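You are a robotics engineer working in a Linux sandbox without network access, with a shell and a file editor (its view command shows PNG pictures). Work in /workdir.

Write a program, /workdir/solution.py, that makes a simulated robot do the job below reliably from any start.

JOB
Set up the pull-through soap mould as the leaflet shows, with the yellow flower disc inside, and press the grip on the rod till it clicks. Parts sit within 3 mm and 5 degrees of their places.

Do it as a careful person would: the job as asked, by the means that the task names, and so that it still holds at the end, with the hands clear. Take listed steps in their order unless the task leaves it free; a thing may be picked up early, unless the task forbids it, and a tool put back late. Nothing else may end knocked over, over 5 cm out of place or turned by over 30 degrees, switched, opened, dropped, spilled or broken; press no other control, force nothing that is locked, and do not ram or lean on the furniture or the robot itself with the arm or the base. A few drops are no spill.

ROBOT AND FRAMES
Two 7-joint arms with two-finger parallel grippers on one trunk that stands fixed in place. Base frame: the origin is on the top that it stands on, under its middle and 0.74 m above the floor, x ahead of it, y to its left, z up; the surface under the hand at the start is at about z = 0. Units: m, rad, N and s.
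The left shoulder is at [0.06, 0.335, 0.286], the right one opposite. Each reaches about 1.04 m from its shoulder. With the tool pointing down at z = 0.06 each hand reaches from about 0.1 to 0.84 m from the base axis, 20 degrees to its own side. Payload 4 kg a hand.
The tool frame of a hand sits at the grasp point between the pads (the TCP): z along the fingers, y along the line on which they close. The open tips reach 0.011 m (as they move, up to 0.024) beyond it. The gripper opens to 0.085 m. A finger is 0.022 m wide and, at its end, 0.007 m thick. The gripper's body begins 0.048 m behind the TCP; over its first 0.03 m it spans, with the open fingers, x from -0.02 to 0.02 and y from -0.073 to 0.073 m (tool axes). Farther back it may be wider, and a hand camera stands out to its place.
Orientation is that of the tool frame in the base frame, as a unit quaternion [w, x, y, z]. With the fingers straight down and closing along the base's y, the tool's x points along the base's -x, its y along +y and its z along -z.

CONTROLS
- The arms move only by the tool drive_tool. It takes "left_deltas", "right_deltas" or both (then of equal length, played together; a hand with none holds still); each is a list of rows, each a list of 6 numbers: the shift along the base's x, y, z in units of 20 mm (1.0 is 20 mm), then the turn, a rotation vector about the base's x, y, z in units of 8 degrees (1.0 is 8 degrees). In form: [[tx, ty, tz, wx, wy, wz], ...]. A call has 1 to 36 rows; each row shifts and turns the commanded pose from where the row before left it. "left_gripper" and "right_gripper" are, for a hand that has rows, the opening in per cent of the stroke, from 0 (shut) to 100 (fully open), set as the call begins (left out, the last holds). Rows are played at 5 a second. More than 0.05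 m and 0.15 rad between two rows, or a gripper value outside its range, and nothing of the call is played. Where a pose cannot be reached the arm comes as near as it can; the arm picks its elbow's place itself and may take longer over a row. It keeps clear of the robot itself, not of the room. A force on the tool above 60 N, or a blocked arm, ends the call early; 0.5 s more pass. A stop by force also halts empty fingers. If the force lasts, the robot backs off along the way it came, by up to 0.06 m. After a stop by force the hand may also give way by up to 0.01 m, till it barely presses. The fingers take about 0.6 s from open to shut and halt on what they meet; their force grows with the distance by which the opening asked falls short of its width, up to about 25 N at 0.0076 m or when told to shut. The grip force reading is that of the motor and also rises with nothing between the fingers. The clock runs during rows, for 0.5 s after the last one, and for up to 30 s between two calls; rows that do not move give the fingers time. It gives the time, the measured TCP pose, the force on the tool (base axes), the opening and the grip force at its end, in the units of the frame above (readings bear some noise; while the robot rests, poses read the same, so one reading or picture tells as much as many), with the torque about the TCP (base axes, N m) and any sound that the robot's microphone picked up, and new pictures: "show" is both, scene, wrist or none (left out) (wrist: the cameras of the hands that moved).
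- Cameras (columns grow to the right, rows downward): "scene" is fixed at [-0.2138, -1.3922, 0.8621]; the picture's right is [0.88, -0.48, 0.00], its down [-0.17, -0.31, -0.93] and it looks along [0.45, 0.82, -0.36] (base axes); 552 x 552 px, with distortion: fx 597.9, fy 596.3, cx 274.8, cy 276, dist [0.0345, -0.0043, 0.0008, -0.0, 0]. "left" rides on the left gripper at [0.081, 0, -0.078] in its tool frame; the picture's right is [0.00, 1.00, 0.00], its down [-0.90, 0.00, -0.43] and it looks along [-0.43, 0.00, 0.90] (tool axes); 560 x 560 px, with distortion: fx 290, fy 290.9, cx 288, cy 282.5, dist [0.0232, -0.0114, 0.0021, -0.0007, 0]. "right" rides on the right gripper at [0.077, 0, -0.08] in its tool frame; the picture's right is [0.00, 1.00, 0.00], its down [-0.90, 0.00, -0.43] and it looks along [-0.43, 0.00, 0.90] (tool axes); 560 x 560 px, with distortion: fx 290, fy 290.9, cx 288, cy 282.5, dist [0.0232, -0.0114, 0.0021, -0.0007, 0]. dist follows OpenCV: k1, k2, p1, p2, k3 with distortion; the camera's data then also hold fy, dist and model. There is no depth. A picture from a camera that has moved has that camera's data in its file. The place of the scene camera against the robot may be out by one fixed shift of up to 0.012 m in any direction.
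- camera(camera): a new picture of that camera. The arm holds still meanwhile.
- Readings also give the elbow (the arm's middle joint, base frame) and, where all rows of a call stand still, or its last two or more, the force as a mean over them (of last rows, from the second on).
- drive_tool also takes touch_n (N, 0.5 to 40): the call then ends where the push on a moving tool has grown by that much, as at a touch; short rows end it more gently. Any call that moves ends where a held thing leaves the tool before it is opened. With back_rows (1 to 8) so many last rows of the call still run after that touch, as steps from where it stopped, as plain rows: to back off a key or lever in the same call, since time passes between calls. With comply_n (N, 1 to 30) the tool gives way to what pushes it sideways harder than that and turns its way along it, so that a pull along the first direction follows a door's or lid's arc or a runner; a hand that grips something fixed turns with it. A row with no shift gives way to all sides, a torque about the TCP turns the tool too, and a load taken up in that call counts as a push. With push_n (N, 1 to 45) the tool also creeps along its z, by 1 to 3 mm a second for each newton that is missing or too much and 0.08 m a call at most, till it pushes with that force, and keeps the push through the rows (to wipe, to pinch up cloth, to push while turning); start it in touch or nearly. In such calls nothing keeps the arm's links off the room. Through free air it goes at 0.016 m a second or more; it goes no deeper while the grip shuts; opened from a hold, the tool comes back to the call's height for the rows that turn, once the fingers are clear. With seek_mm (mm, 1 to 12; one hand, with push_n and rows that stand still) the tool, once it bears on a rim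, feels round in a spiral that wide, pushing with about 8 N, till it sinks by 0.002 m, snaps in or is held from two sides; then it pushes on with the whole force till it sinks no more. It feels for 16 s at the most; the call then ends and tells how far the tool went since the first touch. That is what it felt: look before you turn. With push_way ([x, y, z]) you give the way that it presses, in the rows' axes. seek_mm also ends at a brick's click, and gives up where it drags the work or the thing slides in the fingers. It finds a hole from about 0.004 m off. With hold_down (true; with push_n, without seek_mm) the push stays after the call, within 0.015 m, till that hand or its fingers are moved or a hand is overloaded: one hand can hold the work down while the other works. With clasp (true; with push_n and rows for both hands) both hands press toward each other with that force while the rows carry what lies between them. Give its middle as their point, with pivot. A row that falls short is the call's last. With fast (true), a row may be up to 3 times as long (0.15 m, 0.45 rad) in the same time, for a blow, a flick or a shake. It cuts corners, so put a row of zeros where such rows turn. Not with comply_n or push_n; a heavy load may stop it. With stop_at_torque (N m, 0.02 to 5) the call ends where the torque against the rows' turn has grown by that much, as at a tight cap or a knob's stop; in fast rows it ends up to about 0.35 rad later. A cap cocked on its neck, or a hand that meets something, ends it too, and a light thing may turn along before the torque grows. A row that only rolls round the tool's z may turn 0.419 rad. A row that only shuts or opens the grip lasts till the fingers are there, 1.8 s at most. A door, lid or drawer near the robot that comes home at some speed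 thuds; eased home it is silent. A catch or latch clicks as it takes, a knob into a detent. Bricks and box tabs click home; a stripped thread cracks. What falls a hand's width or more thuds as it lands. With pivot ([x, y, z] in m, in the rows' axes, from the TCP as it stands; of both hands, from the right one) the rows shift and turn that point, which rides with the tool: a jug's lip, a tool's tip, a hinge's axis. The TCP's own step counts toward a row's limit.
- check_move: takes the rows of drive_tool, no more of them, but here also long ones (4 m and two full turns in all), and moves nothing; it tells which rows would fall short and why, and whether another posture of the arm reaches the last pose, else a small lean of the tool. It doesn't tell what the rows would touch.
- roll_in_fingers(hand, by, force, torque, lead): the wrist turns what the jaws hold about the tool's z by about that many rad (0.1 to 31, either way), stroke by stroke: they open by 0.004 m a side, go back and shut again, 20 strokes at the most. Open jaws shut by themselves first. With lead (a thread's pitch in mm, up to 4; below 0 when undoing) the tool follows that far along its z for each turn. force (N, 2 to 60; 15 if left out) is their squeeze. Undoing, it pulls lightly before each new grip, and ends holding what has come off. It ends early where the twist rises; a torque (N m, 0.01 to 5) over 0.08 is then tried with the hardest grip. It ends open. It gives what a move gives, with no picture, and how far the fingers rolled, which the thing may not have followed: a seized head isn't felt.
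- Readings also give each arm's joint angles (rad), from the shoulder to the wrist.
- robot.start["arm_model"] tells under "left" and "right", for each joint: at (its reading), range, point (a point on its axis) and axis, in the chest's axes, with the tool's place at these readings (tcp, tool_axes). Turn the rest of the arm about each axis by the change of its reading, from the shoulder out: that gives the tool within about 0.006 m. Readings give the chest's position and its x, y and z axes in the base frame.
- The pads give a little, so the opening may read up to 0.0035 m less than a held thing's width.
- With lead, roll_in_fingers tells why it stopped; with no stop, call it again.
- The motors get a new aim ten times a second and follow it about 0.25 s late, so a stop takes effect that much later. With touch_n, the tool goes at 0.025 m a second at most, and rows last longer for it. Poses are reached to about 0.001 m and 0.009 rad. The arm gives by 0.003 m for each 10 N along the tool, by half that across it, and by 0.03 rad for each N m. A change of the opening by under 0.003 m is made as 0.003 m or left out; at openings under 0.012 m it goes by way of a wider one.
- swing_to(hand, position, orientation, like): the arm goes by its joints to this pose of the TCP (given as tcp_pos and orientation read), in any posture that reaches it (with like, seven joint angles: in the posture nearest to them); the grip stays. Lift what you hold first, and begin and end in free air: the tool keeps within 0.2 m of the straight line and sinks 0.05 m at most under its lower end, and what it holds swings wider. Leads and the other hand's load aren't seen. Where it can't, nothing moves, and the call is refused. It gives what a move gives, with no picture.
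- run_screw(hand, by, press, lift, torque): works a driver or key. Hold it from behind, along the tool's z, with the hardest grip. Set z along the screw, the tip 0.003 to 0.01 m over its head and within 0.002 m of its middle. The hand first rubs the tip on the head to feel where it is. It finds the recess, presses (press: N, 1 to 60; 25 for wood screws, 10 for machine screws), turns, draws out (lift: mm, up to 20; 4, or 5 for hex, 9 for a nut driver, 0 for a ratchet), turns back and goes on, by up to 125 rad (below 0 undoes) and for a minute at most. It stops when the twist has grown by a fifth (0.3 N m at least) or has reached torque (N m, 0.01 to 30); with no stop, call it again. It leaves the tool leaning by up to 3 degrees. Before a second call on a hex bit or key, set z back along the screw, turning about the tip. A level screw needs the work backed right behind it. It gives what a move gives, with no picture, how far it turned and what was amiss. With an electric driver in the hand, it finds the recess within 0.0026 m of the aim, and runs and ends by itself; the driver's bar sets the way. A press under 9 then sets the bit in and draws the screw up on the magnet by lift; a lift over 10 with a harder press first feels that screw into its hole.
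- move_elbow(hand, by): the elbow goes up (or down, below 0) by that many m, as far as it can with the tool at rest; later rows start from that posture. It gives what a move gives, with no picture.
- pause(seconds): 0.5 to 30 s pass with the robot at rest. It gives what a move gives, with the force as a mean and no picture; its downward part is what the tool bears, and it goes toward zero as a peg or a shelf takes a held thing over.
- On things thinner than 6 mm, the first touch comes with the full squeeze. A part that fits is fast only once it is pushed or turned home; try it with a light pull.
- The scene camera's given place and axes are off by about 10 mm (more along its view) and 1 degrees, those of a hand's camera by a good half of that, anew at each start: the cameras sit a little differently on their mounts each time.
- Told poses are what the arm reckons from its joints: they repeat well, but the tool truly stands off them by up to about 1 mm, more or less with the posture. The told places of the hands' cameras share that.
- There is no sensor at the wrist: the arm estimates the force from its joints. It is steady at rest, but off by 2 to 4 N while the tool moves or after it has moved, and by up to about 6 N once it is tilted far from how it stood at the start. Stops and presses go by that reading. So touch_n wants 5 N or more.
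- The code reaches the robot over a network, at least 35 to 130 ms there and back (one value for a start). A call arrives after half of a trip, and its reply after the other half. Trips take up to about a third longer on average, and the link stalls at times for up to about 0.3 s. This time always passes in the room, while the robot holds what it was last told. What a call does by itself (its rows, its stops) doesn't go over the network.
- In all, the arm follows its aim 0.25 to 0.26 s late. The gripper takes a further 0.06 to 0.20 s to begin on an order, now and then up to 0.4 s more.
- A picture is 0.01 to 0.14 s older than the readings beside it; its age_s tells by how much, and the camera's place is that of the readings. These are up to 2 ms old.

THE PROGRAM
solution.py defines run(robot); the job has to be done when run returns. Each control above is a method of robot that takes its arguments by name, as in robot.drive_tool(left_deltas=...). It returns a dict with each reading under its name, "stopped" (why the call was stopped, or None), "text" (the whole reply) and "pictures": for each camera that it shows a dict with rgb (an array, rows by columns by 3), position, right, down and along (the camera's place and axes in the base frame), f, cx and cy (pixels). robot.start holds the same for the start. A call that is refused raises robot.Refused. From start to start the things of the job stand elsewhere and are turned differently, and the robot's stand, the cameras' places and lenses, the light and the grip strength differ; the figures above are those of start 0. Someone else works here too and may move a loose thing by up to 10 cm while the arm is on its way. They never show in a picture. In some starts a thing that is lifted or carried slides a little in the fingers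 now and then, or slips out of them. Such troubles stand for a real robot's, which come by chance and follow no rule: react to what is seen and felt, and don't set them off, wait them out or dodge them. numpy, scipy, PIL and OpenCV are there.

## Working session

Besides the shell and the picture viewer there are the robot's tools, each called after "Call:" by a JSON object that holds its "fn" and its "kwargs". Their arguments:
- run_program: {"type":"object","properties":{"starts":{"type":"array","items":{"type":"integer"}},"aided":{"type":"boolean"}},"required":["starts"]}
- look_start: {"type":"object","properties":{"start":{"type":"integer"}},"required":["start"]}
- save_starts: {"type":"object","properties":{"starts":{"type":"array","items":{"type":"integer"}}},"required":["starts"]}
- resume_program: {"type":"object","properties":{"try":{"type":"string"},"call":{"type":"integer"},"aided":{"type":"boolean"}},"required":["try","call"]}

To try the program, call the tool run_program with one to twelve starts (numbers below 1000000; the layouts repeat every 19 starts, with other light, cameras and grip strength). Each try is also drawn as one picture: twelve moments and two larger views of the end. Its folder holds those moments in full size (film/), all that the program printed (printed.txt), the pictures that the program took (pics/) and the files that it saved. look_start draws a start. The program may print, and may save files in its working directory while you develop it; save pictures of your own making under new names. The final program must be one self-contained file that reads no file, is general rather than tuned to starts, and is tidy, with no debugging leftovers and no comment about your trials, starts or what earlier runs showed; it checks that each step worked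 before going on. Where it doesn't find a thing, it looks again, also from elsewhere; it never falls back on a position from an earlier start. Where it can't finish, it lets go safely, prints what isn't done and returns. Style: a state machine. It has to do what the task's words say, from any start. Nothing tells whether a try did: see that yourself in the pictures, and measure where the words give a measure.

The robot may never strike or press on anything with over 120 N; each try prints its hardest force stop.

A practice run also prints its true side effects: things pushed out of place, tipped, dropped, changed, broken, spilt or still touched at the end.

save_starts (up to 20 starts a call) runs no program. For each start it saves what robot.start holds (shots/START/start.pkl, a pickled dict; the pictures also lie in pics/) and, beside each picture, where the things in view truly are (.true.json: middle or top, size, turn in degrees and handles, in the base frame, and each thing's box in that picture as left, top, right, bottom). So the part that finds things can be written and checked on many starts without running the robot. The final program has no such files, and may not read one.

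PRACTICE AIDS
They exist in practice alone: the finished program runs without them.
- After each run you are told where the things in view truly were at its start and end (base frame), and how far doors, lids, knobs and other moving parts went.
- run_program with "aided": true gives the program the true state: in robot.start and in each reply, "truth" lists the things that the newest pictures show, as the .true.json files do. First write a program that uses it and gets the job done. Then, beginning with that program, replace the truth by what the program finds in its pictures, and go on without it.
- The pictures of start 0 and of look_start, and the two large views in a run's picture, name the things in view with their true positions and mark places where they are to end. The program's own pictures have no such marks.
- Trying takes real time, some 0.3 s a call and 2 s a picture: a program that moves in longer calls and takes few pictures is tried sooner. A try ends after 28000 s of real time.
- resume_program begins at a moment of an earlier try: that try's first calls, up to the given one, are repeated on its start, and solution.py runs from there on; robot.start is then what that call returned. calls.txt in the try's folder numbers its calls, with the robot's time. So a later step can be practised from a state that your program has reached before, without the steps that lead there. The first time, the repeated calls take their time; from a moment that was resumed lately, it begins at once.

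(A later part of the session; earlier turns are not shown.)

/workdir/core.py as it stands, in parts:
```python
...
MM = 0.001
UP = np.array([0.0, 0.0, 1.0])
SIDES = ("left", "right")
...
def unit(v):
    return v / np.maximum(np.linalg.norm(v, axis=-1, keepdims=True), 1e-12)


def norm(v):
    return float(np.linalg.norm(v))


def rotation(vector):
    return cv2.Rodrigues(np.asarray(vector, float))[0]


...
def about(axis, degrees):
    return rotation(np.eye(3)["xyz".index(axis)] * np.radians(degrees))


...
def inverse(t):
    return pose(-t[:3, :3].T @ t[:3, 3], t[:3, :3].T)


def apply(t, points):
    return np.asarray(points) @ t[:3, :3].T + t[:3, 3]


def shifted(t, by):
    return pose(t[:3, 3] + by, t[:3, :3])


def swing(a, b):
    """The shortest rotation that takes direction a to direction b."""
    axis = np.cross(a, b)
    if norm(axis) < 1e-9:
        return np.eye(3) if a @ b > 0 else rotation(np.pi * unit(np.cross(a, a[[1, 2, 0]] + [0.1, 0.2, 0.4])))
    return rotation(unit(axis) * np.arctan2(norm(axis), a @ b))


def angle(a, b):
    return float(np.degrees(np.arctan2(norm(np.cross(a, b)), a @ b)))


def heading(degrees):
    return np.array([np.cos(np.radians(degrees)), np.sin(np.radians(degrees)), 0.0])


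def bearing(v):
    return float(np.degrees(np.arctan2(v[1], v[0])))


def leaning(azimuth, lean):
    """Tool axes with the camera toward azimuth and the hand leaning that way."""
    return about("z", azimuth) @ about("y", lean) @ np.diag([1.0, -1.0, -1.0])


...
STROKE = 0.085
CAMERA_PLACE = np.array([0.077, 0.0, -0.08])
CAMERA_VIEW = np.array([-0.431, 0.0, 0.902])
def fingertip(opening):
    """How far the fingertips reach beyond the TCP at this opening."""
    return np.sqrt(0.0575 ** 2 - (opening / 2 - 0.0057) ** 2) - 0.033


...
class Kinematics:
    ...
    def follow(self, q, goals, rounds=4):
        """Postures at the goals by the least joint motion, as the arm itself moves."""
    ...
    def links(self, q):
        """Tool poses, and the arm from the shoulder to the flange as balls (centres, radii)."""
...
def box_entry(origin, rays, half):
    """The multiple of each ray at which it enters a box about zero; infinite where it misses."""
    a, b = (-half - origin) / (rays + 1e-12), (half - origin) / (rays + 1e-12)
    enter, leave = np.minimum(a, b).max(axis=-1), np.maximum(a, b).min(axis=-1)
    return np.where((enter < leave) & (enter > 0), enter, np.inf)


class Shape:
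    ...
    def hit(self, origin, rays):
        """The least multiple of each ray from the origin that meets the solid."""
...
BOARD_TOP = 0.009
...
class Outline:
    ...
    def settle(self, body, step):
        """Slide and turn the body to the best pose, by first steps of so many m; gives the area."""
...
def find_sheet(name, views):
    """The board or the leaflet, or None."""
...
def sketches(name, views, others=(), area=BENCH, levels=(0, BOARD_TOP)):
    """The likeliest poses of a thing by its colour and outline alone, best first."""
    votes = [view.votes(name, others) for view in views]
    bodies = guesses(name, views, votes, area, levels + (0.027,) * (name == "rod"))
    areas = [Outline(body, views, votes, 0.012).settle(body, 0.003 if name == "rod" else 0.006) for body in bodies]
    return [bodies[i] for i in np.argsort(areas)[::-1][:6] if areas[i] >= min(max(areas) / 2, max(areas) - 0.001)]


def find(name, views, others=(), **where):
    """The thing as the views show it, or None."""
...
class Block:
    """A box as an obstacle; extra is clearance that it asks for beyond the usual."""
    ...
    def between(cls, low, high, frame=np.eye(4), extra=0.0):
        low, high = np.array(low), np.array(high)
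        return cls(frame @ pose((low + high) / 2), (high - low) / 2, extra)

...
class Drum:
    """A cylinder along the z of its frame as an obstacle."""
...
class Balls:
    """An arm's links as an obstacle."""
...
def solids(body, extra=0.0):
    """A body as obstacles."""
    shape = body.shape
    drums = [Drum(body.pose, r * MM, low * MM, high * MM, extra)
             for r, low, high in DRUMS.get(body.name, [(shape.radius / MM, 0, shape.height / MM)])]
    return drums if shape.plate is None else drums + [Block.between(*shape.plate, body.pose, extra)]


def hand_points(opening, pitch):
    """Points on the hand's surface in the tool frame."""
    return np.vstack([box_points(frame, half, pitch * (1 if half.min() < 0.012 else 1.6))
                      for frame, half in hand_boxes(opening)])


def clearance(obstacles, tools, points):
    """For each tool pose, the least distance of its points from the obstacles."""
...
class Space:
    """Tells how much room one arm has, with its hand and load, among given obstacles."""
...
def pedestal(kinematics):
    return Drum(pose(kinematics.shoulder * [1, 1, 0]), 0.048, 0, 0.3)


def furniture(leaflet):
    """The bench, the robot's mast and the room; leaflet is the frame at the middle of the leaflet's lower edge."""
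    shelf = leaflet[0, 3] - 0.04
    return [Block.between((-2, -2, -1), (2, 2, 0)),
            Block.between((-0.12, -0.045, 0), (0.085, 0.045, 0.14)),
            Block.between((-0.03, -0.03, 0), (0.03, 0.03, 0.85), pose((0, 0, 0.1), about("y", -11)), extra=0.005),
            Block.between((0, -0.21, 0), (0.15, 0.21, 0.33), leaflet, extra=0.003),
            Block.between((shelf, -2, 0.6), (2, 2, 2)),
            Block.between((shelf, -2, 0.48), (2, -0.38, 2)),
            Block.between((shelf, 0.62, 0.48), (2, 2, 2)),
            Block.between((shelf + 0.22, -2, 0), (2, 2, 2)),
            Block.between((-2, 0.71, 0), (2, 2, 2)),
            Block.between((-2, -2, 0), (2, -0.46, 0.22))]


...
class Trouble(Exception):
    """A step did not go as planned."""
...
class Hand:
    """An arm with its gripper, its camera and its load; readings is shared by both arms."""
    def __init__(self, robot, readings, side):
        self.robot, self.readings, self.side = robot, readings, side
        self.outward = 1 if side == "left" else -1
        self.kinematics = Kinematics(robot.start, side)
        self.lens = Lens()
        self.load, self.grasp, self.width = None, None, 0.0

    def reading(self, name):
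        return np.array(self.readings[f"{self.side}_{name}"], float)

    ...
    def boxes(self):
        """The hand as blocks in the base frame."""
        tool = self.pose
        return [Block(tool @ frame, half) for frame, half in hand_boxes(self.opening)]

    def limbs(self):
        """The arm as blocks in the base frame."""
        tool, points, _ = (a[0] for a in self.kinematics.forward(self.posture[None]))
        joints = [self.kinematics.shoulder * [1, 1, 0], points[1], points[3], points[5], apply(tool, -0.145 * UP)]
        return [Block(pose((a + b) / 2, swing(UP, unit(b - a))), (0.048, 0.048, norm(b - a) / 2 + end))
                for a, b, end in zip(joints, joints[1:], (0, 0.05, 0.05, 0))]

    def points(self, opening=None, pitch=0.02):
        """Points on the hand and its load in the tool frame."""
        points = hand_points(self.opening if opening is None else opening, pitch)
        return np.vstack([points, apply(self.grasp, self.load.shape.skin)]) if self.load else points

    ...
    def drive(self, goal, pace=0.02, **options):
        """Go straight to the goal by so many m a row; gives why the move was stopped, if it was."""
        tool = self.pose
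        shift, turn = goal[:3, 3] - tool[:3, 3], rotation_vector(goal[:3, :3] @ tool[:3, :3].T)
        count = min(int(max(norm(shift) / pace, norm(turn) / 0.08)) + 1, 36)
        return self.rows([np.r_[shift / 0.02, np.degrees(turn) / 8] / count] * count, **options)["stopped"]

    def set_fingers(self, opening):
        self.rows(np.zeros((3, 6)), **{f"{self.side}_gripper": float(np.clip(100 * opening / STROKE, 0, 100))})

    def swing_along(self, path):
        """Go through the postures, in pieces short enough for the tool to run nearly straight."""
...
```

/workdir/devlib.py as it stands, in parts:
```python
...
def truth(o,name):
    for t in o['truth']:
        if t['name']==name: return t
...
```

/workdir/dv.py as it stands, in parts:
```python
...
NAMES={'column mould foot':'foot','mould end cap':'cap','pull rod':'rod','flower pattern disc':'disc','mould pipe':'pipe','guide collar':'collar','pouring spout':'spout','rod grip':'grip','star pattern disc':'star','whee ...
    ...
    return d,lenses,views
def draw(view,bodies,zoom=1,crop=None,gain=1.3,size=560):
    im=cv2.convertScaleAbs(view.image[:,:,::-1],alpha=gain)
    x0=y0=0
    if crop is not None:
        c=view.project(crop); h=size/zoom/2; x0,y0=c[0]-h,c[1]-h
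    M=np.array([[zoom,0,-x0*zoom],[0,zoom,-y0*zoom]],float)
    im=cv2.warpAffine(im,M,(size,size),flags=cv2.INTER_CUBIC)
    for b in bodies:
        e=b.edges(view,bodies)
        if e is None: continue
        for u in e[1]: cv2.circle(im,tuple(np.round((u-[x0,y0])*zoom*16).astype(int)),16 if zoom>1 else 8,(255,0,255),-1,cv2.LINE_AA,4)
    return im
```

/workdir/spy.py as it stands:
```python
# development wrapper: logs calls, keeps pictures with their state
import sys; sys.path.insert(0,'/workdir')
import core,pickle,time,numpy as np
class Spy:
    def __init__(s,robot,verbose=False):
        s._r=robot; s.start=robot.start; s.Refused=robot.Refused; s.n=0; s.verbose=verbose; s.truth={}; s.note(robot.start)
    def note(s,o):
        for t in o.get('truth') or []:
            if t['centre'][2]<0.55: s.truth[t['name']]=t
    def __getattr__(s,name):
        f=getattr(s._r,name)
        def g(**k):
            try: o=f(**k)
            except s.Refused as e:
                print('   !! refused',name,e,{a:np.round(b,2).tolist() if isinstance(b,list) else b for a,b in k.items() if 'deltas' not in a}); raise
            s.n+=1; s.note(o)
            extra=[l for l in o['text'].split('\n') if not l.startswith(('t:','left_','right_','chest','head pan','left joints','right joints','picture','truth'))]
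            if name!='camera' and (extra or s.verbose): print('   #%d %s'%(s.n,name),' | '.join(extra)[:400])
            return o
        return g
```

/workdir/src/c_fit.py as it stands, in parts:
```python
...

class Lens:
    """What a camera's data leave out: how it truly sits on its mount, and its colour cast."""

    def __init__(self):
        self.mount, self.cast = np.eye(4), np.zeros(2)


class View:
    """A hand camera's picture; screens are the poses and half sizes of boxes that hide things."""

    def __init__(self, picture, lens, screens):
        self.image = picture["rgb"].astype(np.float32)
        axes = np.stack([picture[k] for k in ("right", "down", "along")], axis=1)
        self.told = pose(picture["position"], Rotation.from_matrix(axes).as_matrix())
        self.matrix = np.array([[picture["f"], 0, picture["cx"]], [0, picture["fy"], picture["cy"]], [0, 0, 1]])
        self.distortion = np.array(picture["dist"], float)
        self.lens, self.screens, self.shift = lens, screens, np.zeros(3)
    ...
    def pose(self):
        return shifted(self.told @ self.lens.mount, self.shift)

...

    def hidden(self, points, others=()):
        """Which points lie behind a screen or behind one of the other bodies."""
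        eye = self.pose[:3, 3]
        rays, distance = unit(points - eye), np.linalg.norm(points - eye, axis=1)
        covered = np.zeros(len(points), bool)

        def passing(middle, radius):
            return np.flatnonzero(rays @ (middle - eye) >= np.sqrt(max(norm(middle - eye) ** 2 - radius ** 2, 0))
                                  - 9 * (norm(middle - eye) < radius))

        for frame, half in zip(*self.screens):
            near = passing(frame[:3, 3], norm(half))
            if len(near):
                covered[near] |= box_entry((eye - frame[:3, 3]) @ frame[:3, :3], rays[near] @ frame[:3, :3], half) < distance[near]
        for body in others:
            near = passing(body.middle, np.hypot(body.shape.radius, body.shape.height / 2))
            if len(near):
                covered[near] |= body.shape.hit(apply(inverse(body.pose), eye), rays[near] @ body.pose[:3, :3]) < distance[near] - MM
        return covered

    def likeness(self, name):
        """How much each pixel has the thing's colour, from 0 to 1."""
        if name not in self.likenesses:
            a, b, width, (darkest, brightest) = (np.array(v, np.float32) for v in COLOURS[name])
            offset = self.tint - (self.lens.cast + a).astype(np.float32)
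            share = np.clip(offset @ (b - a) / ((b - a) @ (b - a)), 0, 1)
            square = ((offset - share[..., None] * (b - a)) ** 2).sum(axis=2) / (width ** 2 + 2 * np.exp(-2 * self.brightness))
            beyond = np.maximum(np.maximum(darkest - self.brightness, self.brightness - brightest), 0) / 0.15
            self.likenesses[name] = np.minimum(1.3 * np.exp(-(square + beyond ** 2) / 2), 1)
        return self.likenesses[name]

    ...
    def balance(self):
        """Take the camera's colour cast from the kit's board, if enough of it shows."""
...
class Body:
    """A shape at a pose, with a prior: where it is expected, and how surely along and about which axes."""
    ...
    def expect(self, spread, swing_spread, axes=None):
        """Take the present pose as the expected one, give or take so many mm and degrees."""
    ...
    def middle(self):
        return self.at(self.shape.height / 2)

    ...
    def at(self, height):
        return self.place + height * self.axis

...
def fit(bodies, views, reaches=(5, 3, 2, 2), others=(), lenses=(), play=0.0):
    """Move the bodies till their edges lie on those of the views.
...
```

```bash
cd /workdir; python3 - <<'E'
p='/workdir/src/c_fit.py'; s=open(p).read()
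a=s.index('    def hidden(self'); b=s.index('    def likeness')
s=s[:a]+'''    def hidden(self, points, others=()):
        return hidden(self.pose[:3, 3], points, self.screens, others)

'''+s[b:]
s=s.replace('''class Lens:''','''def hidden(eye, points, screens, bodies=()):
    """Which points lie behind one of the screens (blocks) or bodies."""
    rays, distance = unit(points - eye), np.linalg.norm(points - eye, axis=1)
    covered = np.zeros(len(points), bool)

    def passing(middle, radius):
        gap = norm(middle - eye)
        return np.flatnonzero(rays @ (middle - eye) >= (np.sqrt(gap ** 2 - radius ** 2) if gap > radius else -gap))

    for block in screens:
        near = passing(block.frame[:3, 3], norm(block.half) + MM)
        if len(near):
            entry = box_entry(apply(block.inward, eye), rays[near] @ block.frame[:3, :3], block.half + MM / 2)
            covered[near] |= entry < distance[near]
    for body in bodies:
        near = passing(body.middle, np.hypot(body.shape.radius, body.shape.height / 2))
        if len(near):
            entry = body.shape.hit(apply(inverse(body.pose), eye), rays[near] @ body.pose[:3, :3])
            covered[near] |= entry < distance[near] - MM
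    return covered


class Lens:''')
s=s.replace('''"""A hand camera's picture; screens are the poses and half sizes of boxes that hide things."""''','''"""A hand camera's picture; screens are the blocks that hide things in it."""''')
open(p,'w').write(s)

p='/workdir/src/e_plan.py'; s=open(p).read()
a=s.index('def furniture')
s=s[:a]+'''def standing_things(leaflet):
    """The robot's mast and the leaflet's stand; leaflet is the sheet's frame at the middle of its lower edge."""
    return [Block.between((-0.12, -0.045, 0), (0.08, 0.045, 0.14)),
            Block.between((-0.03, -0.03, 0), (0.03, 0.03, 0.85), pose((0, 0, 0.1), about("y", -11)), extra=0.005),
            Block.between((-0.006, -0.22, 0), (0.2, 0.22, 0.335), leaflet)]


def room(leaflet):
    """The bench, the shelf above it and the furniture around it."""
    shelf = leaflet[0, 3] - 0.045
    return [Block.between((-2, -2, -1), (2, 2, 0)),
            Block.between((shelf, -2, 0.6), (2, 2, 2)),
            Block.between((shelf, -2, 0.48), (2, -0.38, 2)),
            Block.between((shelf, 0.62, 0.48), (2, 2, 2)),
            Block.between((shelf + 0.22, -2, 0), (2, 2, 2)),
            Block.between((-2, 0.71, 0), (2, 2, 2)),
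            Block.between((-2, -2, 0), (2, -0.46, 0.22))]


def fixtures(board):
    """The kit's board, with the rod's cradle and the ring on it; board is the frame under the board's middle."""
    return [Block.between((-0.13, -0.29, 0), (0.13, 0.29, BOARD_TOP), board),
            Drum(board @ pose((-0.02, -0.22, 0)), 0.0185, 0, 0.025, 0.002),
            *(Block(board @ pose((0.094, y, 0.018)), (0.015, 0.006, 0.018), 0.002) for y in (-0.11, -0.246))]
'''
open(p,'w').write(s)
E
cat > src/g_cell.py <<'E'


# ----------------------------------------------------------------------------
# The workplace
# ----------------------------------------------------------------------------

# Viewpoints of the left hand over the board, mirrored for the right: azimuth, slant, distance, and aim from its middle.
SURVEY = ((180, 22, 0.41, 0.02, 0.17), (270, 26, 0.38, 0, 0.2), (0, 22, 0.37, -0.08, 0.13), (60, 45, 0.4, -0.04, 0.03))
THINGS = ("foot", "cap", "spout", "disc", "star", "wheel", "pipe", "collar", "grip", "rod")


def eye_at(target, distance, azimuth, slant):
    return target + distance * about("z", azimuth) @ about("y", slant) @ UP


def camera_on(target, distance, azimuth, slant, roll=0):
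    """The tool pose whose camera looks at the target from this azimuth, so many degrees off the vertical."""
    axes = leaning(azimuth, slant - angle(CAMERA_VIEW, UP)) @ rotation(CAMERA_VIEW * np.radians(roll))
    return pose(eye_at(target, distance, azimuth, slant) - axes @ CAMERA_PLACE, axes)


def resting(body):
    """Expect the body to stand level on the bench or the board, if it seems to."""
    seen = body.pose
    for level in (0, BOARD_TOP):
        if body.tilt < 1.5 and abs(body.place[2] - level) < 0.004 and body.name != "foot":
            body.pose = pose([*body.place[:2], level], swing(body.axis, UP) @ seen[:3, :3])
            body.expect((30, 30, 0.15), (0.2, 0.2, 30)).pose = seen
            return body
    return body.expect((30, 30, 30), (30, 30, 30))


class Cell:
    """The two arms, and what is known of the things around them."""

    def __init__(self, robot):
        readings = dict(robot.start)
        self.robot = robot
        self.hands = [Hand(robot, readings, side) for side in SIDES]
        self.things, self.board, self.leaflet = {}, None, None

    def other(self, hand):
        return self.hands[hand is self.hands[0]]

    def screens(self, hands):
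        return [block for hand in hands for block in hand.boxes() + hand.limbs()] + (
            standing_things(self.leaflet.pose) if self.leaflet else [])

    def view(self, hand, picture):
        eye = np.array(picture["position"])
        return View(picture, hand.lens, [block for block in self.screens(self.hands) if block.distance(eye) > 0.025])

    def look(self, hand):
        return self.view(hand, self.robot.camera(camera=hand.side)["pictures"][hand.side])

    def obstacles(self, hand, without=(), other_arm=True, margin=0.003):
        found = room(self.leaflet.pose) + standing_things(self.leaflet.pose) + fixtures(self.board.pose)
        if len(self.things) < len(THINGS):
            found.append(Block.between((0.1, -0.4, 0), (0.7, 0.7, 0.14)))
        for body in self.things.values():
            if body is not hand.load and body not in without:
                found += solids(body, margin * (3 if body.name == "rod" else 1))
        other = self.other(hand)
        found.append(pedestal(other.kinematics))
        return found + (other.bulk(other.posture[None]) if other_arm else [])

    def travel(self, hand, options):
        """Take the hand to the start of the best run that a path leads to, and give that run's index."""
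        space = Space(hand.kinematics, self.obstacles(hand), hand.points())
        for _, index, posture in options[:6]:
            path = space.path(hand.posture, posture)
            if path:
                with contextlib.suppress(Refusal):
                    hand.swing_along(path)
                    return index
        raise Trouble(f"there is no free way for the {hand.side} arm")

    def go(self, hand, poses, penalty=0.0, avoid=()):
        """Take the hand to the best of these poses."""
        space = Space(hand.kinematics, self.obstacles(hand) + list(avoid), hand.points())
        poses = np.array(poses)
        penalty = penalty + np.where(clearance(space.obstacles, poses, space.points) < 0.018, 20, 0)
        return self.travel(hand, space.options(poses[:, None], hand.posture, penalty))

    def park(self, hand):
        """Take the hand out to its own side, clear of the work."""
        place = np.array([0.27, 0.1 + 0.41 * hand.outward, 0.28])
        if norm(hand.pose[:3, 3] - place) > 0.06:
            self.go(hand, [pose(place + UP * up, leaning(azimuth, 0)) for azimuth in range(0, 360, 30) for up in (0, 0.04)])

    def look_from(self, hand, target, azimuth, slant, distance):
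        """A view of the target from about there."""
        changes = list(itertools.product((0, -15, 15, -30, 30), (0, 0.03, 0.06)))
        self.go(hand, [camera_on(target, distance + more, azimuth + turn, slant) for turn, more in changes],
                np.array([abs(turn) / 20 + 30 * more for turn, more in changes]))
        return self.look(hand)

    def look_around(self, hand, bodies, points, views=(), slants=(55, 70), distances=(0.2, 0.25), avoid=()):
        """A clear view of these points on the bodies, from a side that adds to the views at hand."""
        target = (points.min(axis=0) + points.max(axis=0)) / 2
        screens = self.screens([self.other(hand)])
        others = [body for body in self.things.values() if body not in bodies]
        poses, penalties = [], []
        for distance, azimuth, slant in itertools.product(distances, range(0, 360, 15), slants):
            covered = hidden(eye_at(target, distance, azimuth, slant), points, screens, others).mean()
            alike = sum(np.cos(np.radians(bearing(view.pose[:3, 3] - target) - azimuth)) ** 2 for view in views)
            for roll in (0, -60, 60, 180):
                poses.append(camera_on(target, distance, azimuth, slant, roll))
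                penalties.append(8 * covered + 6 * alike + 8 * distance)
        self.go(hand, poses, np.array(penalties), avoid)
        return self.look(hand)

    def find_sheets(self):
        views = [self.view(hand, self.robot.start["pictures"][hand.side]) for hand in self.hands]
        for view in views:
            view.balance()
        self.board, self.leaflet = (find_sheet(name, views) for name in ("board", "leaflet"))

    def survey(self):
        """Views of the whole board from both hands."""
        views = []
        self.park(self.hands[1])
        for hand in self.hands:
            for azimuth, slant, distance, x, y in SURVEY:
                with contextlib.suppress(Trouble):
                    views.append(self.look_from(hand, self.board.place + [x, y * hand.outward, 0],
                                                azimuth * hand.outward, slant, distance))
            self.park(hand)
        return views

    def calibrate(self, views):
        """Find the things in the views, and with their help how the cameras sit on the hands."""
        lenses = [hand.lens for hand in self.hands]
        marks = [next((body.expect((15, 15, 3), (3, 3, 10)) for body in sketches(name, views, levels=(BOARD_TOP,))
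                       if body.tilt < 1), None) for name in ("foot", "cap", "star", "wheel")]
        fit([body for body in marks if body], views, (15, 12, 8, 5, 4, 3), lenses=lenses, play=MM)
        for name in THINGS:
            body = find(name, views, list(self.things.values()))
            if body:
                self.things[name] = resting(body)
        fit(list(self.things.values()), views, (5, 4, 3, 2, 2), lenses=lenses, play=MM / 2)
        fit([self.board], views, (8, 5, 3), self.things.values(), play=MM)

    def search(self, name):
        """Look over the bench, part by part, for a thing."""
        self.things.pop(name, None)
        views = []
        for hand, aim in ((0, (0.42, 0.45)), (1, (0.4, -0.25)), (0, (0.25, 0.25)), (1, (0.22, -0.05))):
            hand = self.hands[hand]
            for azimuth in (180, 270 * hand.outward):
                with contextlib.suppress(Trouble):
                    views.append(self.look_from(hand, np.array([*aim, 0]), azimuth, 25, 0.34))
            self.park(hand)
            body = find(name, views, list(self.things.values()))
            if body:
                self.things[name] = body
                return
        raise Trouble(f"the {name} is nowhere to be seen")
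E
cat > src/h_job.py <<'E'


# ----------------------------------------------------------------------------
# Handling the parts
# ----------------------------------------------------------------------------

class Part:
    """How a part is held and where it goes; lengths are in mm and angles in degrees.

    It ends seat above the origin of the part that it sits on, and is lined up
    with each of the guides on its way down. The fingers close on its width,
    with their lowest corner at the height low. Each of the leans, best first,
    tilts the hand off the part's axis, with the camera below (+) or above (-).
    The part is let go so far over its seat as drop says.
    """

    def __init__(self, on, seat, guides, width, low, leans, drop=0):
        self.on, self.seat, self.guides = on, seat * MM, guides
        self.width, self.low, self.leans, self.drop = width * MM, low * MM, leans, drop * MM

    def grasp(self, lean, bite=0.013):
        """The tool's pose in the part's frame."""
        axes = leaning(0, lean)
        height = self.low - bite * axes[2, 2] + 0.011 * abs(axes[2, 0])
        return pose(height * UP - axes[:, 2] * (fingertip(self.width) - bite), axes)


PARTS = {
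    "cap": Part("foot", 25, ("foot",), 57, 16, (0, -15, 15)),
    "rod": Part("cap", 3.5, ("cap",), 6, 100, (-58, -65, -72, 58)),
    "disc": Part("cap", 7.5, ("rod",), 15, 4.5, (38, 43), drop=25),
    "pipe": Part("cap", 7, ("rod", "cap"), 50, 80, (-60, 45, 55, -70)),
    "collar": Part("pipe", 107, ("rod", "pipe"), 57, 2.5, (28, 35, 42)),
    "spout": Part("collar", 0.5, ("rod", "collar"), 56, 31, (0, -15, 15, -30, 30, -45, 45)),
    "grip": Part("rod", 171, ("rod",), 22, 8, (0, -15, 15)),
}
TURNS = np.array([pose(axes=about("z", azimuth)) for azimuth in range(0, 360, 15)])
GAP = 0.009


def lifted(poses, heights):
    """Runs through the poses raised by each of the heights."""
    runs = np.repeat(poses[:, None], len(heights), axis=1)
    runs[..., 2, 3] += heights
    return runs


def backed(tools, by):
    return tools @ pose(-UP * by)


def lined_up(body, guide, height):
    """The body's pose on the guide's axis at this height, turned as little as can be."""
    return pose(guide.at(height), swing(body.axis, guide.axis) @ body.pose[:3, :3])


class Job(Cell):
    """The steps of the work."""

    def placings(self, hand, name, grasp):
        """The runs of tool poses that take a part, held like this, down to its seat; and the arm's options for them."""
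        part = PARTS[name]
        on, guide = self.things[part.on], self.things[part.guides[0]]
        seated = on.pose @ pose(UP * (part.seat + part.drop)) @ TURNS @ grasp
        rise = guide.at(guide.shape.height + 0.02)[2] - on.at(part.seat + part.drop)[2]
        runs = np.concatenate([lifted(seated, np.linspace(rise, 0, 4)), backed(seated, 0.07)[:, None]], axis=1)
        obstacles = self.obstacles(hand, [self.things[name]], other_arm=False, margin=0.0005)
        space = Space(hand.kinematics, obstacles, hand_points(min(part.width + 0.014, STROKE), 0.012))
        return runs, space.options(runs, hand.posture)

    def pickings(self, hand, name):
        """The runs of tool poses that lead to a grasp with which the part can be seated; and the arm's options."""
        part, body = PARTS[name], self.things[name]
        frames = [body.pose]
        if name == "pipe":
            frames.append(body.pose @ pose(UP * body.shape.height, about("x", 180)))
        tools, costs = [], []
        for rank, lean in enumerate(part.leans):
            options = self.placings(hand, name, part.grasp(lean))[1]
            for frame in frames if options else ():
                tools.extend(frame @ TURNS @ part.grasp(lean))
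                costs += [0.4 * rank + options[0][0]] * len(TURNS)
        if not tools:
            return None, []
        tools = np.array(tools)
        opening = min(part.width + 0.024, STROKE)
        points = np.vstack([hand_points(opening, 0.012), hand_points(part.width, 0.012)])
        neighbours = [solid for thing in self.things.values() if thing is not body for solid in solids(thing)]
        costs = np.array(costs) + 200 * np.maximum(0.02 - clearance(neighbours, tools, points), 0) + 40 * tools[:, 2, 1] ** 2
        runs = lifted(tools, (0.07, 0.035, 0))
        space = Space(hand.kinematics, self.obstacles(hand, [body], other_arm=False, margin=0.0005), points)
        return runs, space.options(runs, hand.posture, costs)

    def fetch(self, name):
        part, body = PARTS[name], self.things[name]
        plans = [(hand, *self.pickings(hand, name)) for hand in self.hands]
        plans = [plan for plan in plans if plan[2]]
        if not plans:
            raise Trouble(f"no hand can take the {name}")
        hand, runs, options = min(plans, key=lambda plan: plan[2][0][0])
        self.park(self.other(hand))
        hand.set_fingers(part.width + 0.024)
        tool = runs[self.travel(hand, options), -1]
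        if name == "pipe" and apply(inverse(body.pose), tool[:3, 3])[2] < body.shape.height / 2:
            body.pose = body.pose @ pose(UP * body.shape.height, about("x", 180))
        for height in (0.035, 0):
            before = body.middle
            self.refit([body.expect((5, 5, 0.3), (0.3, 0.3, 3))], [self.look(hand)])
            tool = shifted(tool, body.middle - before)
            if hand.drive(shifted(tool, UP * height), pace=0.01):
                raise Trouble(f"the hand met something over the {name}")
        hand.settle(tool)
        hand.set_fingers(0)
        hand.load, hand.grasp = body, inverse(hand.pose) @ body.pose
        hand.drive(shifted(hand.pose, UP * 0.07), pace=0.01)
        self.refit([hand.expect_load()], [self.look(hand)])
        hand.grasp = inverse(hand.pose) @ body.pose
        return hand

    def refit(self, bodies, views, reaches=(9, 5, 3, 2, 2)):
        fit(bodies, views, reaches, self.things.values(), play=MM / 2)

    def line_up(self, hand, guide, avoid):
        """Measure the load against the guide from two sides, and bring it straight over it."""
        body, top = hand.load, guide.shape.height
        ring = np.array([heading(a) for a in range(0, 360, 60)])
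        points = np.vstack([apply(b.pose, ring * min(b.shape.radius, 0.02) + UP * z)
                            for b, z in ((body, 0), (body, 0.015), (guide, top))])
        views = []
        for _ in range(2):
            views.append(self.look_around(self.other(hand), [body, guide], points, views, avoid=avoid))
        self.refit([hand.expect_load(), guide.expect((3, 3, 3), (1, 1, 3))], views)
        hand.grasp = inverse(hand.pose) @ body.pose
        hand.settle(hand.bringing(lined_up(body, guide, top + GAP / 2)))

    def insert(self, hand):
        body = hand.load
        part = PARTS[body.name]
        runs, options = self.placings(hand, body.name, inverse(hand.grasp))
        run = runs[self.travel(hand, options)]
        postures = [hand.posture[None]]
        for tool in run:
            postures.append(hand.kinematics.follow(postures[-1], tool[None])[0])
        avoid = hand.bulk(np.vstack(postures[2:]))
        for guide in part.guides:
            guide = self.things[guide]
            hand.drive(hand.bringing(lined_up(body, guide, guide.shape.height + GAP)), pace=0.008)
            self.line_up(hand, guide, avoid)
        return avoid

    def seat(self, hand):
        body = hand.load
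        part = PARTS[body.name]
        on = self.things[part.on]
        return hand.drive(hand.bringing(lined_up(body, on, part.seat + part.drop - 0.002)), pace=0.004, touch_n=6)

    def release(self, hand):
        part = PARTS[hand.load.name]
        hand.load = None
        hand.set_fingers(part.width + 0.014)
        hand.drive(backed(hand.pose, 0.07), pace=0.008)

    def inspect(self, hand, name):
        part, body = PARTS[name], self.things[name]
        on = self.things[part.on]
        body.pose = lined_up(body, on, part.seat)
        views = []
        for _ in range(2):
            views.append(self.look_around(hand, [body, on], apply(body.pose, body.shape.skin[::7]), views, slants=(35, 50)))
        self.refit([body.expect((3, 3, 3), (3, 3, 3)), on.expect((3, 3, 3), (1, 1, 3))], views)
        return apply(inverse(on.pose), body.place) - UP * part.seat, angle(body.axis, on.axis)
E
python3 - <<'E'
p='/workdir/src/f_hand.py'; s=open(p).read()
s=s.replace('''    def points(self, opening''','''    def bulk(self, postures):
        """The arm and its hand in these postures as obstacles."""
        tools, centres, radii = self.kinematics.links(postures)
        return [Balls(centres.reshape(-1, 3), np.tile(radii, len(postures)))] + [
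            Block.between((-0.055, -0.075, -0.17), (0.1, 0.075, 0.025), tool) for tool in tools]

    def points(self, opening''')
s=s.replace('''    def set_fingers''','''    def settle(self, goal):
        """Go to the goal, and correct what the arm falls short by."""
        for _ in range(5):
            self.drive(goal, pace=0.005)
            if norm((self.pose - goal)[:2, 3]) < 0.3 * MM:
                return

    def bringing(self, where):
        """The tool pose that puts the load there."""
        return where @ inverse(self.grasp)

    def expect_load(self):
        """The load, expected to lie between the pads, along which it may have slid and turned."""
        return self.load.expect((5, 2, 5), (2, 10, 2), self.pose[:3, :3])

    def set_fingers''')
s=s.replace("self.load, self.grasp, self.width = None, None, 0.0","self.load, self.grasp = None, None")
open(p,'w').write(s)
E
python3 build.py
cat > dbg.py <<'E'
# development hooks: overlays and state dumps
import sys; sys.path.insert(0,'/workdir')
import core
from core import *
from spy import Spy
from dv import draw,NAMES
from mont import mont
import pickle,time
np.set_printoptions(suppress=True,linewidth=200)
N=[0]
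def mm(v): return (np.asarray(v)*1000).round(1).tolist()
def hook(robot,pics=True):
    orig=Job.refit
    def refit(self,bodies,views,*a,**k):
        before=[b.pose.copy() for b in bodies]
        r=orig(self,bodies,views,*a,**k); N[0]+=1
        s='  fit%d #%d t%.0f'%(N[0],robot.n,self.hands[0].readings['t'])
        for b,p in zip(bodies,before):
            t=next((t for n,t in robot.truth.items() if NAMES.get(n)==b.name),None)
            s+=' | %s d%s %.1f° tilt %.1f sup %.2f/%d'%(b.name,mm(b.middle-apply(p,UP*b.shape.height/2)),angle(b.axis,p[:3,2]),b.tilt,b.support,b.seen)
            if t: s+=' err%s T%d'%(mm(b.middle-t['centre']),t['tilt'])
        print(s)
        if pics:
            c=bodies[0].at(0.01)
            for i,v in enumerate(views):
                im=draw(v,list(bodies),float(np.clip(norm(v.pose[:3,3]-c)*14,1.2,3)),c,others=list(self.things.values()))
                cv2.imwrite('fit%02d_%d.jpg'%(N[0],i),im)
        return r
    Job.refit=refit
def save(job,name):
    pickle.dump(dict(things={n:b.pose for n,b in job.things.items()},board=job.board.pose,leaflet=job.leaflet.pose,
        hands=[(h.lens,h.load and h.load.name,h.grasp) for h in job.hands],n=job.robot.n,arm_model=job.robot.start['arm_model']),open(name+'.pkl','wb'))
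    print('== saved',name,'at call',job.robot.n)
def load(robot,path):
    d=pickle.load(open(path,'rb')); robot.start.setdefault('arm_model',d['arm_model']); job=Job(robot); robot.n=d['n']
    job.things={n:Body(n,p) for n,p in d['things'].items()}; job.board=Body('board',d['board']); job.leaflet=Body('leaflet',d['leaflet'])
    for h,(l,n,g) in zip(job.hands,d['hands']): h.lens=l; h.load=job.things.get(n); h.grasp=g
    return job
E
sed -i 's/def draw(view,bodies,zoom=1,crop=None,gain=1.3,size=560):/def draw(view,bodies,zoom=1,crop=None,gain=1.3,size=560,others=None):/; s/e=b.edges(view,bodies)/e=b.edges(view,others or bodies)/' dv.py
cat > solution.py <<'E'
import sys; sys.path.insert(0,'/workdir')
from dbg import *
def run(robot):
    robot=Spy(robot); hook(robot); J=Job(robot); t0=time.time()
    J.find_sheets()
    for h in J.hands: h.drive(shifted(h.pose,[-0.05,0,0]))
    J.calibrate(J.survey())
    for n in THINGS:
        if n not in J.things: J.search(n)
    save(J,'survey')
    for n in PARTS:
        h=J.fetch(n); print(n,h.side,'opening',h.opening,'lean %.0f'%angle(h.pose[:3,2],-UP),'real %.0f'%(time.time()-t0))
        J.insert(h); save(J,'over_'+n)
        b=h.load; on=J.things[PARTS[n].on]
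        print('hover',mm(apply(inverse(on.pose),b.place)),h.reading('force'))
        r=J.seat(h); print('seat',r,mm(apply(inverse(on.pose),b.place)-UP*PARTS[n].seat),h.reading('force'))
        J.release(h)
        e,a=J.inspect(J.other(h),n); print('RESULT',n,mm(e),round(a,1))
        save(J,'done_'+n)
        if norm(e)>0.006: return
E
```

```text
(no output)
```

Call:
{"fn": "run_program", "kwargs": {"starts": [6], "aided": true}}

```text
start 6: the program crashed; ended at 684 s after 332 calls; force stops 1, the hardest at 75 N; side effects: none; picture: runs/015_start6/film.png
truly, at the start (base frame, m): column mould foot middle [0.269, 0.071, 0.028], turned -90.0 degrees; mould end cap middle [0.401, 0.208, 0.023], turned -143.0 degrees; pull rod middle [0.424, -0.106, 0.032], turned 0.0 degrees; flower pattern disc middle [0.2, 0.282, 0.018], turned 12.0 degrees; mould pipe middle [0.371, 0.312, 0.069], turned 61.0 degrees; guide collar middle [0.224, -0.034, 0.018], turned 112.0 degrees; pouring spout middle [0.356, -0.159, 0.033], turned 7.0 degrees; rod grip middle [0.354, -0.018, 0.022], turned 89.0 degrees; leaflet middle [0.58, 0.085, 0.133], turned -90.0 degrees; star pattern disc middle [0.284, 0.174, 0.018], turned -90.0 degrees; column mould kit board middle [0.329, 0.071, 0.018], turned -90.0 degrees; wheel pattern disc middle [0.283, 0.318, 0.018], turned -90.0 degrees; leaflet middle [0.556, 0.085, 0.773], turned 90.0 degrees
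truly, at the end (base frame, m): column mould foot middle [0.269, 0.071, 0.028], turned -90.0 degrees; mould end cap middle [0.268, 0.071, 0.05], turned -143.0 degrees; pull rod middle [0.253, 0.067, 0.132], turned 157.0 degrees; mould pipe middle [0.266, 0.072, 0.112], turned 77.0 degrees; guide collar middle [0.246, -0.115, 0.018], turned 112.0 degrees; pouring spout middle [0.273, 0.074, 0.18], turned 6.0 degrees; rod grip middle [0.354, -0.018, 0.022], turned 89.0 degrees; star pattern disc middle [0.284, 0.174, 0.018], turned -90.0 degrees; column mould kit board middle [0.329, 0.071, 0.018], turned -90.0 degrees; wheel pattern disc middle [0.283, 0.318, 0.018], turned -90.0 degrees; leaflet middle [0.58, 0.085, 0.133], turned -90.0 degrees
0.12/210 err[25.4, 188.2, 141.9] T0
   #315 drive_tool stops so far: 1, the hardest at 75 N
   #316 drive_tool stops so far: 1, the hardest at 75 N
   #317 drive_tool stops so far: 1, the hardest at 75 N
   #318 drive_tool stops so far: 1, the hardest at 75 N
   #319 drive_tool stops so far: 1, the hardest at 75 N
== saved over_spout at call 319
hover [0.1, 0.6, 21.8] [1.9 1.5 0.3]
   #320 drive_tool stops so far: 1, the hardest at 75 N | stopped in row 6 (left hand): the force on the tool changed by as much as was asked; the commanded pose now lies on the row's line, as far along as the tool got
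seat stopped in row 6 (left hand): the force on the tool changed by as much as was asked; the commanded pose now lies on the row's line, as far along as the tool got [-0.5, 0.0, 7.5] [1.8 0.6 0.2]
   #321 drive_tool stops so far: 1, the hardest at 75 N
   #322 drive_tool stops so far: 1, the hardest at 75 N
   #323 swing_to stops so far: 1, the hardest at 75 N
   #324 swing_to stops so far: 1, the hardest at 75 N
   #325 swing_to stops so far: 1, the hardest at 75 N
   #326 swing_to stops so far: 1, the hardest at 75 N
   #327 swing_to stops so far: 1, the hardest at 75 N
   #328 swing_to stops so far: 1, the hardest at 75 N
   #329 swing_to stops so far: 1, the hardest at 75 N
Traceback (most recent call last):
  File "solution.py", line 18, in run
    e,a=J.inspect(J.other(h),n); print('RESULT',n,mm(e),round(a,1))
        ~~~~~~~~~^^^^^^^^^^^^^^
  File "/workdir/core.py", line 1380, in inspect
    views.append(self.look_around(hand, [body, on], apply(body.pose, body.shape.skin[::7]), views, slants=(35, 50)))
                 ~~~~~~~~~~~~~~~~^^^^^^^^^^^^^^^^^^^^^^^^^^^^^^^^^^^^^^^^^^^^^^^^^^^^^^^^^^^^^^^^^^^^^^^^^^^^^^^^^^
  File "/workdir/core.py", line 1163, in look_around
    self.go(hand, poses, np.array(penalties), avoid)
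    ~~~~~~~^^^^^^^^^^^^^^^^^^^^^^^^^^^^^^^^^^^^^^^^^
  File "/workdir/core.py", line 1136, in go
    return self.travel(hand, space.options(poses[:, None], hand.posture, penalty))
           ~~~~~~~~~~~^^^^^^^^^^^^^^^^^^^^^^^^^^^^^^^^^^^^^^^^^^^^^^^^^^^^^^^^^^^^
  File "/workdir/core.py", line 1129, in travel
    raise Trouble(f"there is no free way for the {hand.side} arm")
core.Trouble: there is no free way for the right arm
```

```bash
cd /workdir; grep -v "stops so far: 1, the hardest at 75 N$" runs/015_start6/printed.txt | cut -c1-330 | head -90; ls runs/015_start6
```

```text
== saved survey at call 22
  fit1 #27 t72 | cap d[-0.3, -1.2, 0.4] 0.3° tilt 0.2 sup 0.82/305 err[0.4, -1.4, 0.4] T0
  fit2 #29 t73 | cap d[0.1, -0.0, 0.3] 0.1° tilt 0.3 sup 0.82/356 err[0.5, -1.4, 0.6] T0
  fit3 #37 t82 | cap d[-0.0, 0.1, 0.7] 0.2° tilt 0.3 sup 0.73/408 err[0.5, -1.4, 1.5] T0
cap right opening 0.0564 lean 0 real 70
  fit4 #47 t103 | cap d[0.0, -0.5, -1.4] 0.8° tilt 0.7 sup 0.63/325 err[-0.3, -1.1, 0.2] T1 | foot d[-1.3, 0.9, 1.1] 0.4° tilt 0.2 sup 0.47/796 err[-1.9, 0.2, 0.6] T0
== saved over_cap at call 48
hover [0.2, -0.2, 42.5] [0.1 0.1 2.1]
   #49 drive_tool stopped in row 5 (right hand): the force on the tool changed by as much as was asked; the commanded pose now lies on the row's line, as far along as the tool got
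seat stopped in row 5 (right hand): the force on the tool changed by as much as was asked; the commanded pose now lies on the row's line, as far along as the tool got [1.3, -1.2, 4.3] [ 3.1 -0.6 -0.4]
  fit5 #63 t132 | cap d[0.6, 0.5, 4.7] 1.5° tilt 1.3 sup 0.66/526 err[-0.2, 0.6, 0.3] T1 | foot d[1.5, -0.2, -0.7] 0.3° tilt 0.1 sup 0.54/870 err[-0.4, -0.1, -0.1] T0
RESULT cap [-0.5, 0.5, 5.3] 1.2
== saved done_cap at call 63
  fit6 #79 t170 | rod d[-0.9, 0.7, -0.0] 0.1° tilt 89.8 sup 0.47/228 err[-0.2, -1.1, 0.3] T90
  fit7 #81 t172 | rod d[0.3, 0.7, 0.1] 0.1° tilt 89.8 sup 0.43/261 err[0.1, -0.4, 0.4] T90
  fit8 #90 t181 | rod d[-0.1, 0.0, 1.0] 0.1° tilt 89.8 sup 0.52/193 err[-0.6, -0.4, 1.6] T90
rod right opening 0.0056 lean 23 real 143
  fit9 #103 t216 | rod d[-1.2, 1.3, 1.1] 0.3° tilt 1.7 sup 0.33/274 err[0.4, -0.2, -0.2] T2 | cap d[0.2, -0.6, -0.4] 0.9° tilt 0.9 sup 0.62/288 err[-0.0, 0.0, -0.1] T1
== saved over_rod at call 108
hover [-0.6, -0.1, 32.7] [-0.8 -3.9 -1.7]
seat None [0.6, -0.3, -0.0] [-0.5 -4.2  3. ]
  fit10 #122 t262 | rod d[0.1, 0.5, 0.9] 0.3° tilt 1.1 sup 0.31/399 err[-0.1, 0.1, 1.3] T1 | cap d[0.2, 0.3, -0.2] 0.2° tilt 0.9 sup 0.62/357 err[0.2, 0.3, 0.7] T1
RESULT rod [0.1, 0.6, 1.1] 0.3
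== saved done_rod at call 122
  fit11 #130 t281 | disc d[1.5, -2.1, 0.2] 0.1° tilt 0.1 sup 0.68/253 err[0.9, -1.9, -0.4] T0
  fit12 #132 t283 | disc d[-0.2, -0.0, 0.2] 0.0° tilt 0.1 sup 0.67/281 err[0.7, -1.9, -0.2] T0
  fit13 #139 t290 | disc d[0.4, -0.4, 1.0] 0.2° tilt 0.3 sup 0.72/237 err[1.3, -1.9, 1.1] T0
disc right opening 0.0149 lean 38 real 223
  fit14 #147 t310 | disc d[-0.4, 1.5, -0.6] 0.3° tilt 1.1 sup 0.52/268 err[-0.2, 0.0, 0.1] T2 | rod d[-0.1, 0.0, -1.2] 0.0° tilt 1.2 sup 0.28/283 err[-0.2, 0.1, 0.1] T1
== saved over_disc at call 152
hover [-0.1, -0.7, 194.0] [-0.5 -0.7 -0.6]
seat None [1.4, -1.5, 24.3] [-0.5 -0.8  0.3]
  fit15 #161 t347 | disc d[0.8, -0.3, 1.3] 0.5° tilt 0.7 sup 0.53/298 err[-0.0, -0.0, 1.0] T1 | cap d[0.1, 0.3, 0.5] 0.1° tilt 1.0 sup 0.47/448 err[0.3, 0.6, 1.2] T1
RESULT disc [0.6, -0.7, 0.7] 0.7
== saved done_disc at call 161
  fit16 #169 t369 | pipe d[0.7, -3.4, 0.1] 0.2° tilt 0.2 sup 0.71/236 err[0.8, -2.1, 0.2] T0
  fit17 #171 t371 | pipe d[-0.5, -0.3, 0.1] 0.2° tilt 0.1 sup 0.69/309 err[0.3, -2.4, 0.3] T0
  fit18 #180 t381 | pipe d[0.1, 0.1, 1.1] 0.5° tilt 0.6 sup 0.62/365 err[0.6, -2.4, 0.6] T1
pipe right opening 0.0496 lean 60 real 298
  fit19 #189 t409 | pipe d[2.2, -2.2, -4.7] 1.5° tilt 2.1 sup 0.37/353 err[-0.7, 1.0, 4.7] T2 | rod d[0.1, -0.3, -0.2] 0.1° tilt 1.2 sup 0.25/218 err[-0.2, 0.8, -0.1] T1
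  fit20 #200 t430 | pipe d[0.8, -1.3, -3.9] 0.5° tilt 1.3 sup 0.46/249 err[-0.7, 0.5, 1.1] T1 | cap d[-0.2, 0.1, 0.0] 0.4° tilt 1.4 sup 0.39/194 err[0.1, 0.7, 1.3] T1
== saved over_pipe at call 201
hover [-0.2, 0.5, 32.4] [-0.9 -2.7 -1.9]
   #202 drive_tool stopped in row 4 (right hand): the force on the tool changed by as much as was asked; the commanded pose now lies on the row's line, as far along as the tool got
seat stopped in row 4 (right hand): the force on the tool changed by as much as was asked; the commanded pose now lies on the row's line, as far along as the tool got [-0.0, 0.4, 15.9] [ 0.3 -1.4 -7.4]
  fit21 #211 t454 | pipe d[-0.4, 1.3, -2.4] 0.3° tilt 1.3 sup 0.29/438 err[-0.4, 1.5, -18.2] T1 | cap d[-0.2, 0.3, -1.2] 0.4° tilt 1.7 sup 0.47/197 err[-0.0, 1.1, 1.0] T1
RESULT pipe [-0.3, 0.7, -1.2] 0.3
== saved done_pipe at call 211
  fit22 #218 t474 | collar d[-0.1, 0.4, 0.2] 0.1° tilt 0.1 sup 0.65/240 err[-1.4, -1.1, -0.4] T0
  fit23 #220 t476 | collar d[0.1, 7.5, 0.0] 0.0° tilt 0.1 sup 0.06/284 err[-20.3, 73.4, -0.3] T0
   #228 drive_tool stopped in row 3 (left hand): the held thing left the tool; the commanded pose is now the measured one
  fit24 #229 t484 | collar d[-0.5, -0.5, -0.6] 1.1° tilt 1.1 sup 0.05/204 err[-24.2, 87.3, 16.0] T0
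collar left opening 0.0 lean 28 real 383
  fit25 #237 t497 | collar d[-1.8, -1.9, -0.6] 0.6° tilt 0.9 sup 0.10/208 err[17.4, 183.0, 227.5] T0 | rod d[0.1, 0.2, 0.2] 0.1° tilt 1.1 sup 0.28/98 err[-0.0, 0.0, 1.1] T1
   #240 drive_tool stops so far: 1, the hardest at 75 N | stopped in row 6 (left hand): the force on the tool passed its limit at 75 N (the readings are from after the stop); the commanded pose is now the measured one
  fit26 #244 t504 | collar d[-0.1, 0.5, 5.7] 0.4° tilt 2.7 sup 0.09/200 err[21.3, 182.1, 218.3] T0 | pipe d[3.7, -4.2, -1.4] 1.0° tilt 0.8 sup 0.42/300 err[2.2, -2.8, -17.6] T1
== saved over_collar at call 249
hover [-0.3, 0.5, 124.8] [ 2.8 -1.4 40.7]
   #250 drive_tool stops so far: 1, the hardest at 75 N | stopped in row 3 (left hand): the force on the tool changed by as much as was asked; the commanded pose now lies on the row's line, as far along as the tool got
seat stopped in row 3 (left hand): the force on the tool changed by as much as was asked; the commanded pose now lies on the row's line, as far along as the tool got [1.0, -0.1, 15.8] [ 0.7  0.5 -0.1]
  fit27 #263 t545 | collar d[-0.0, 2.8, 1.1] 0.3° tilt 0.4 sup 0.07/279 err[23.8, 185.4, 141.0] T0 | pipe d[-3.9, 2.9, -0.1] 1.4° tilt 1.6 sup 0.65/96 err[1.3, -1.9, -9.7] T3
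RESULT collar [4.6, -1.9, 1.0] 1.5
== saved done_collar at call 263
  fit28 #271 t566 | spout d[0.1, 1.6, 0.2] 0.0° tilt 0.1 sup 0.71/292 err[0.2, -0.0, -0.2] T0
  fit29 #273 t568 | spout d[0.1, -0.0, 0.3] 0.1° tilt 0.1 sup 0.70/353 err[0.3, -0.1, 0.1] T0
  fit30 #280 t576 | spout d[-0.1, -0.6, 0.9] 0.0° tilt 0.1 sup 0.69/417 err[0.5, -0.3, 1.4] T0
spout left opening 0.0552 lean 0 real 472
   !! refused swing_to it found no way there; nothing moved {'hand': 'right', 'position': [-0.34, -0.15, 0.78], 'like': [0.08, -1.53, -0.54, 1.07, 0.25, 1.11, -0.4], 'orientation': [-0.07, 0.31, 0.12, 0.94]}
   !! refused swing_to it found no way there; nothing moved {'hand': 'right', 'position': [-0.17, -0.12, 0.72], 'like': [0.62, -1.16, -0.98, 1.45, 0.53, 1.14, 0.16], 'orientation': [0.17, 0.31, 0.49, 0.8]}
  fit31 #300 t632 | spout d[0.1, 0.5, -1.1] 0.7° tilt 0.5 sup 0.54/344 err[0.1, -0.0, 0.2] T1 | rod d[0.2, 2.1, 2.5] 0.4° tilt 0.9 sup 0.12/102 err[14.1, 8.2, 4.6] T11
  fit32 #314 t656 | spout d[-0.6, -0.1, 1.1] 0.5° tilt 0.9 sup 0.58/335 err[-0.5, -0.5, 0.4] T1 | collar d[1.6, 2.8, 0.9] 0.2° tilt 0.4 sup 0.12/210 err[25.4, 188.2, 141.9] T0
== saved over_spout at call 319
hover [0.1, 0.6, 21.8] [1.9 1.5 0.3]
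   #320 drive_tool stops so far: 1, the hardest at 75 N | stopped in row 6 (left hand): the force on the tool changed by as much as was asked; the commanded pose now lies on the row's line, as far along as the tool got
seat stopped in row 6 (left hand): the force on the tool changed by as much as was asked; the commanded pose now lies on the row's line, as far along as the tool got [-0.5, 0.0, 7.5] [1.8 0.6 0.2]
Traceback (most recent call last):
  File "solution.py", line 18, in run
    e,a=J.inspect(J.other(h),n); print('RESULT',n,mm(e),round(a,1))
        ~~~~~~~~~^^^^^^^^^^^^^^
  File "/workdir/core.py", line 1380, in inspect
    views.append(self.look_around(hand, [body, on], apply(body.pose, body.shape.skin[::7]), views, slants=(35, 50)))
                 ~~~~~~~~~~~~~~~~^^^^^^^^^^^^^^^^^^^^^^^^^^^^^^^^^^^^^^^^^^^^^^^^^^^^^^^^^^^^^^^^^^^^^^^^^^^^^^^^^^
  File "/workdir/core.py", line 1163, in look_around
    self.go(hand, poses, np.array(penalties), avoid)
    ~~~~~~~^^^^^^^^^^^^^^^^^^^^^^^^^^^^^^^^^^^^^^^^^
  File "/workdir/core.py", line 1136, in go
calls.txt
done_cap.pkl
done_collar.pkl
done_disc.pkl
done_pipe.pkl
done_rod.pkl
film
film.png
fit01_0.jpg
fit02_0.jpg
fit03_0.jpg
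fit04_0.jpg
fit04_1.jpg
fit05_0.jpg
fit05_1.jpg
fit06_0.jpg
fit07_0.jpg
fit08_0.jpg
fit09_0.jpg
fit09_1.jpg
fit10_0.jpg
fit10_1.jpg
fit11_0.jpg
fit12_0.jpg
fit13_0.jpg
fit14_0.jpg
fit14_1.jpg
fit15_0.jpg
fit15_1.jpg
fit16_0.jpg
fit17_0.jpg
fit18_0.jpg
fit19_0.jpg
fit19_1.jpg
fit20_0.jpg
fit20_1.jpg
fit21_0.jpg
fit21_1.jpg
fit22_0.jpg
fit23_0.jpg
fit24_0.jpg
fit25_0.jpg
fit25_1.jpg
fit26_0.jpg
fit26_1.jpg
fit27_0.jpg
fit27_1.jpg
fit28_0.jpg
fit29_0.jpg
fit30_0.jpg
fit31_0.jpg
fit31_1.jpg
fit32_0.jpg
fit32_1.jpg
over_cap.pkl
over_collar.pkl
over_disc.pkl
over_pipe.pkl
over_rod.pkl
over_spout.pkl
pics
printed.txt
solution.py
survey.pkl
```

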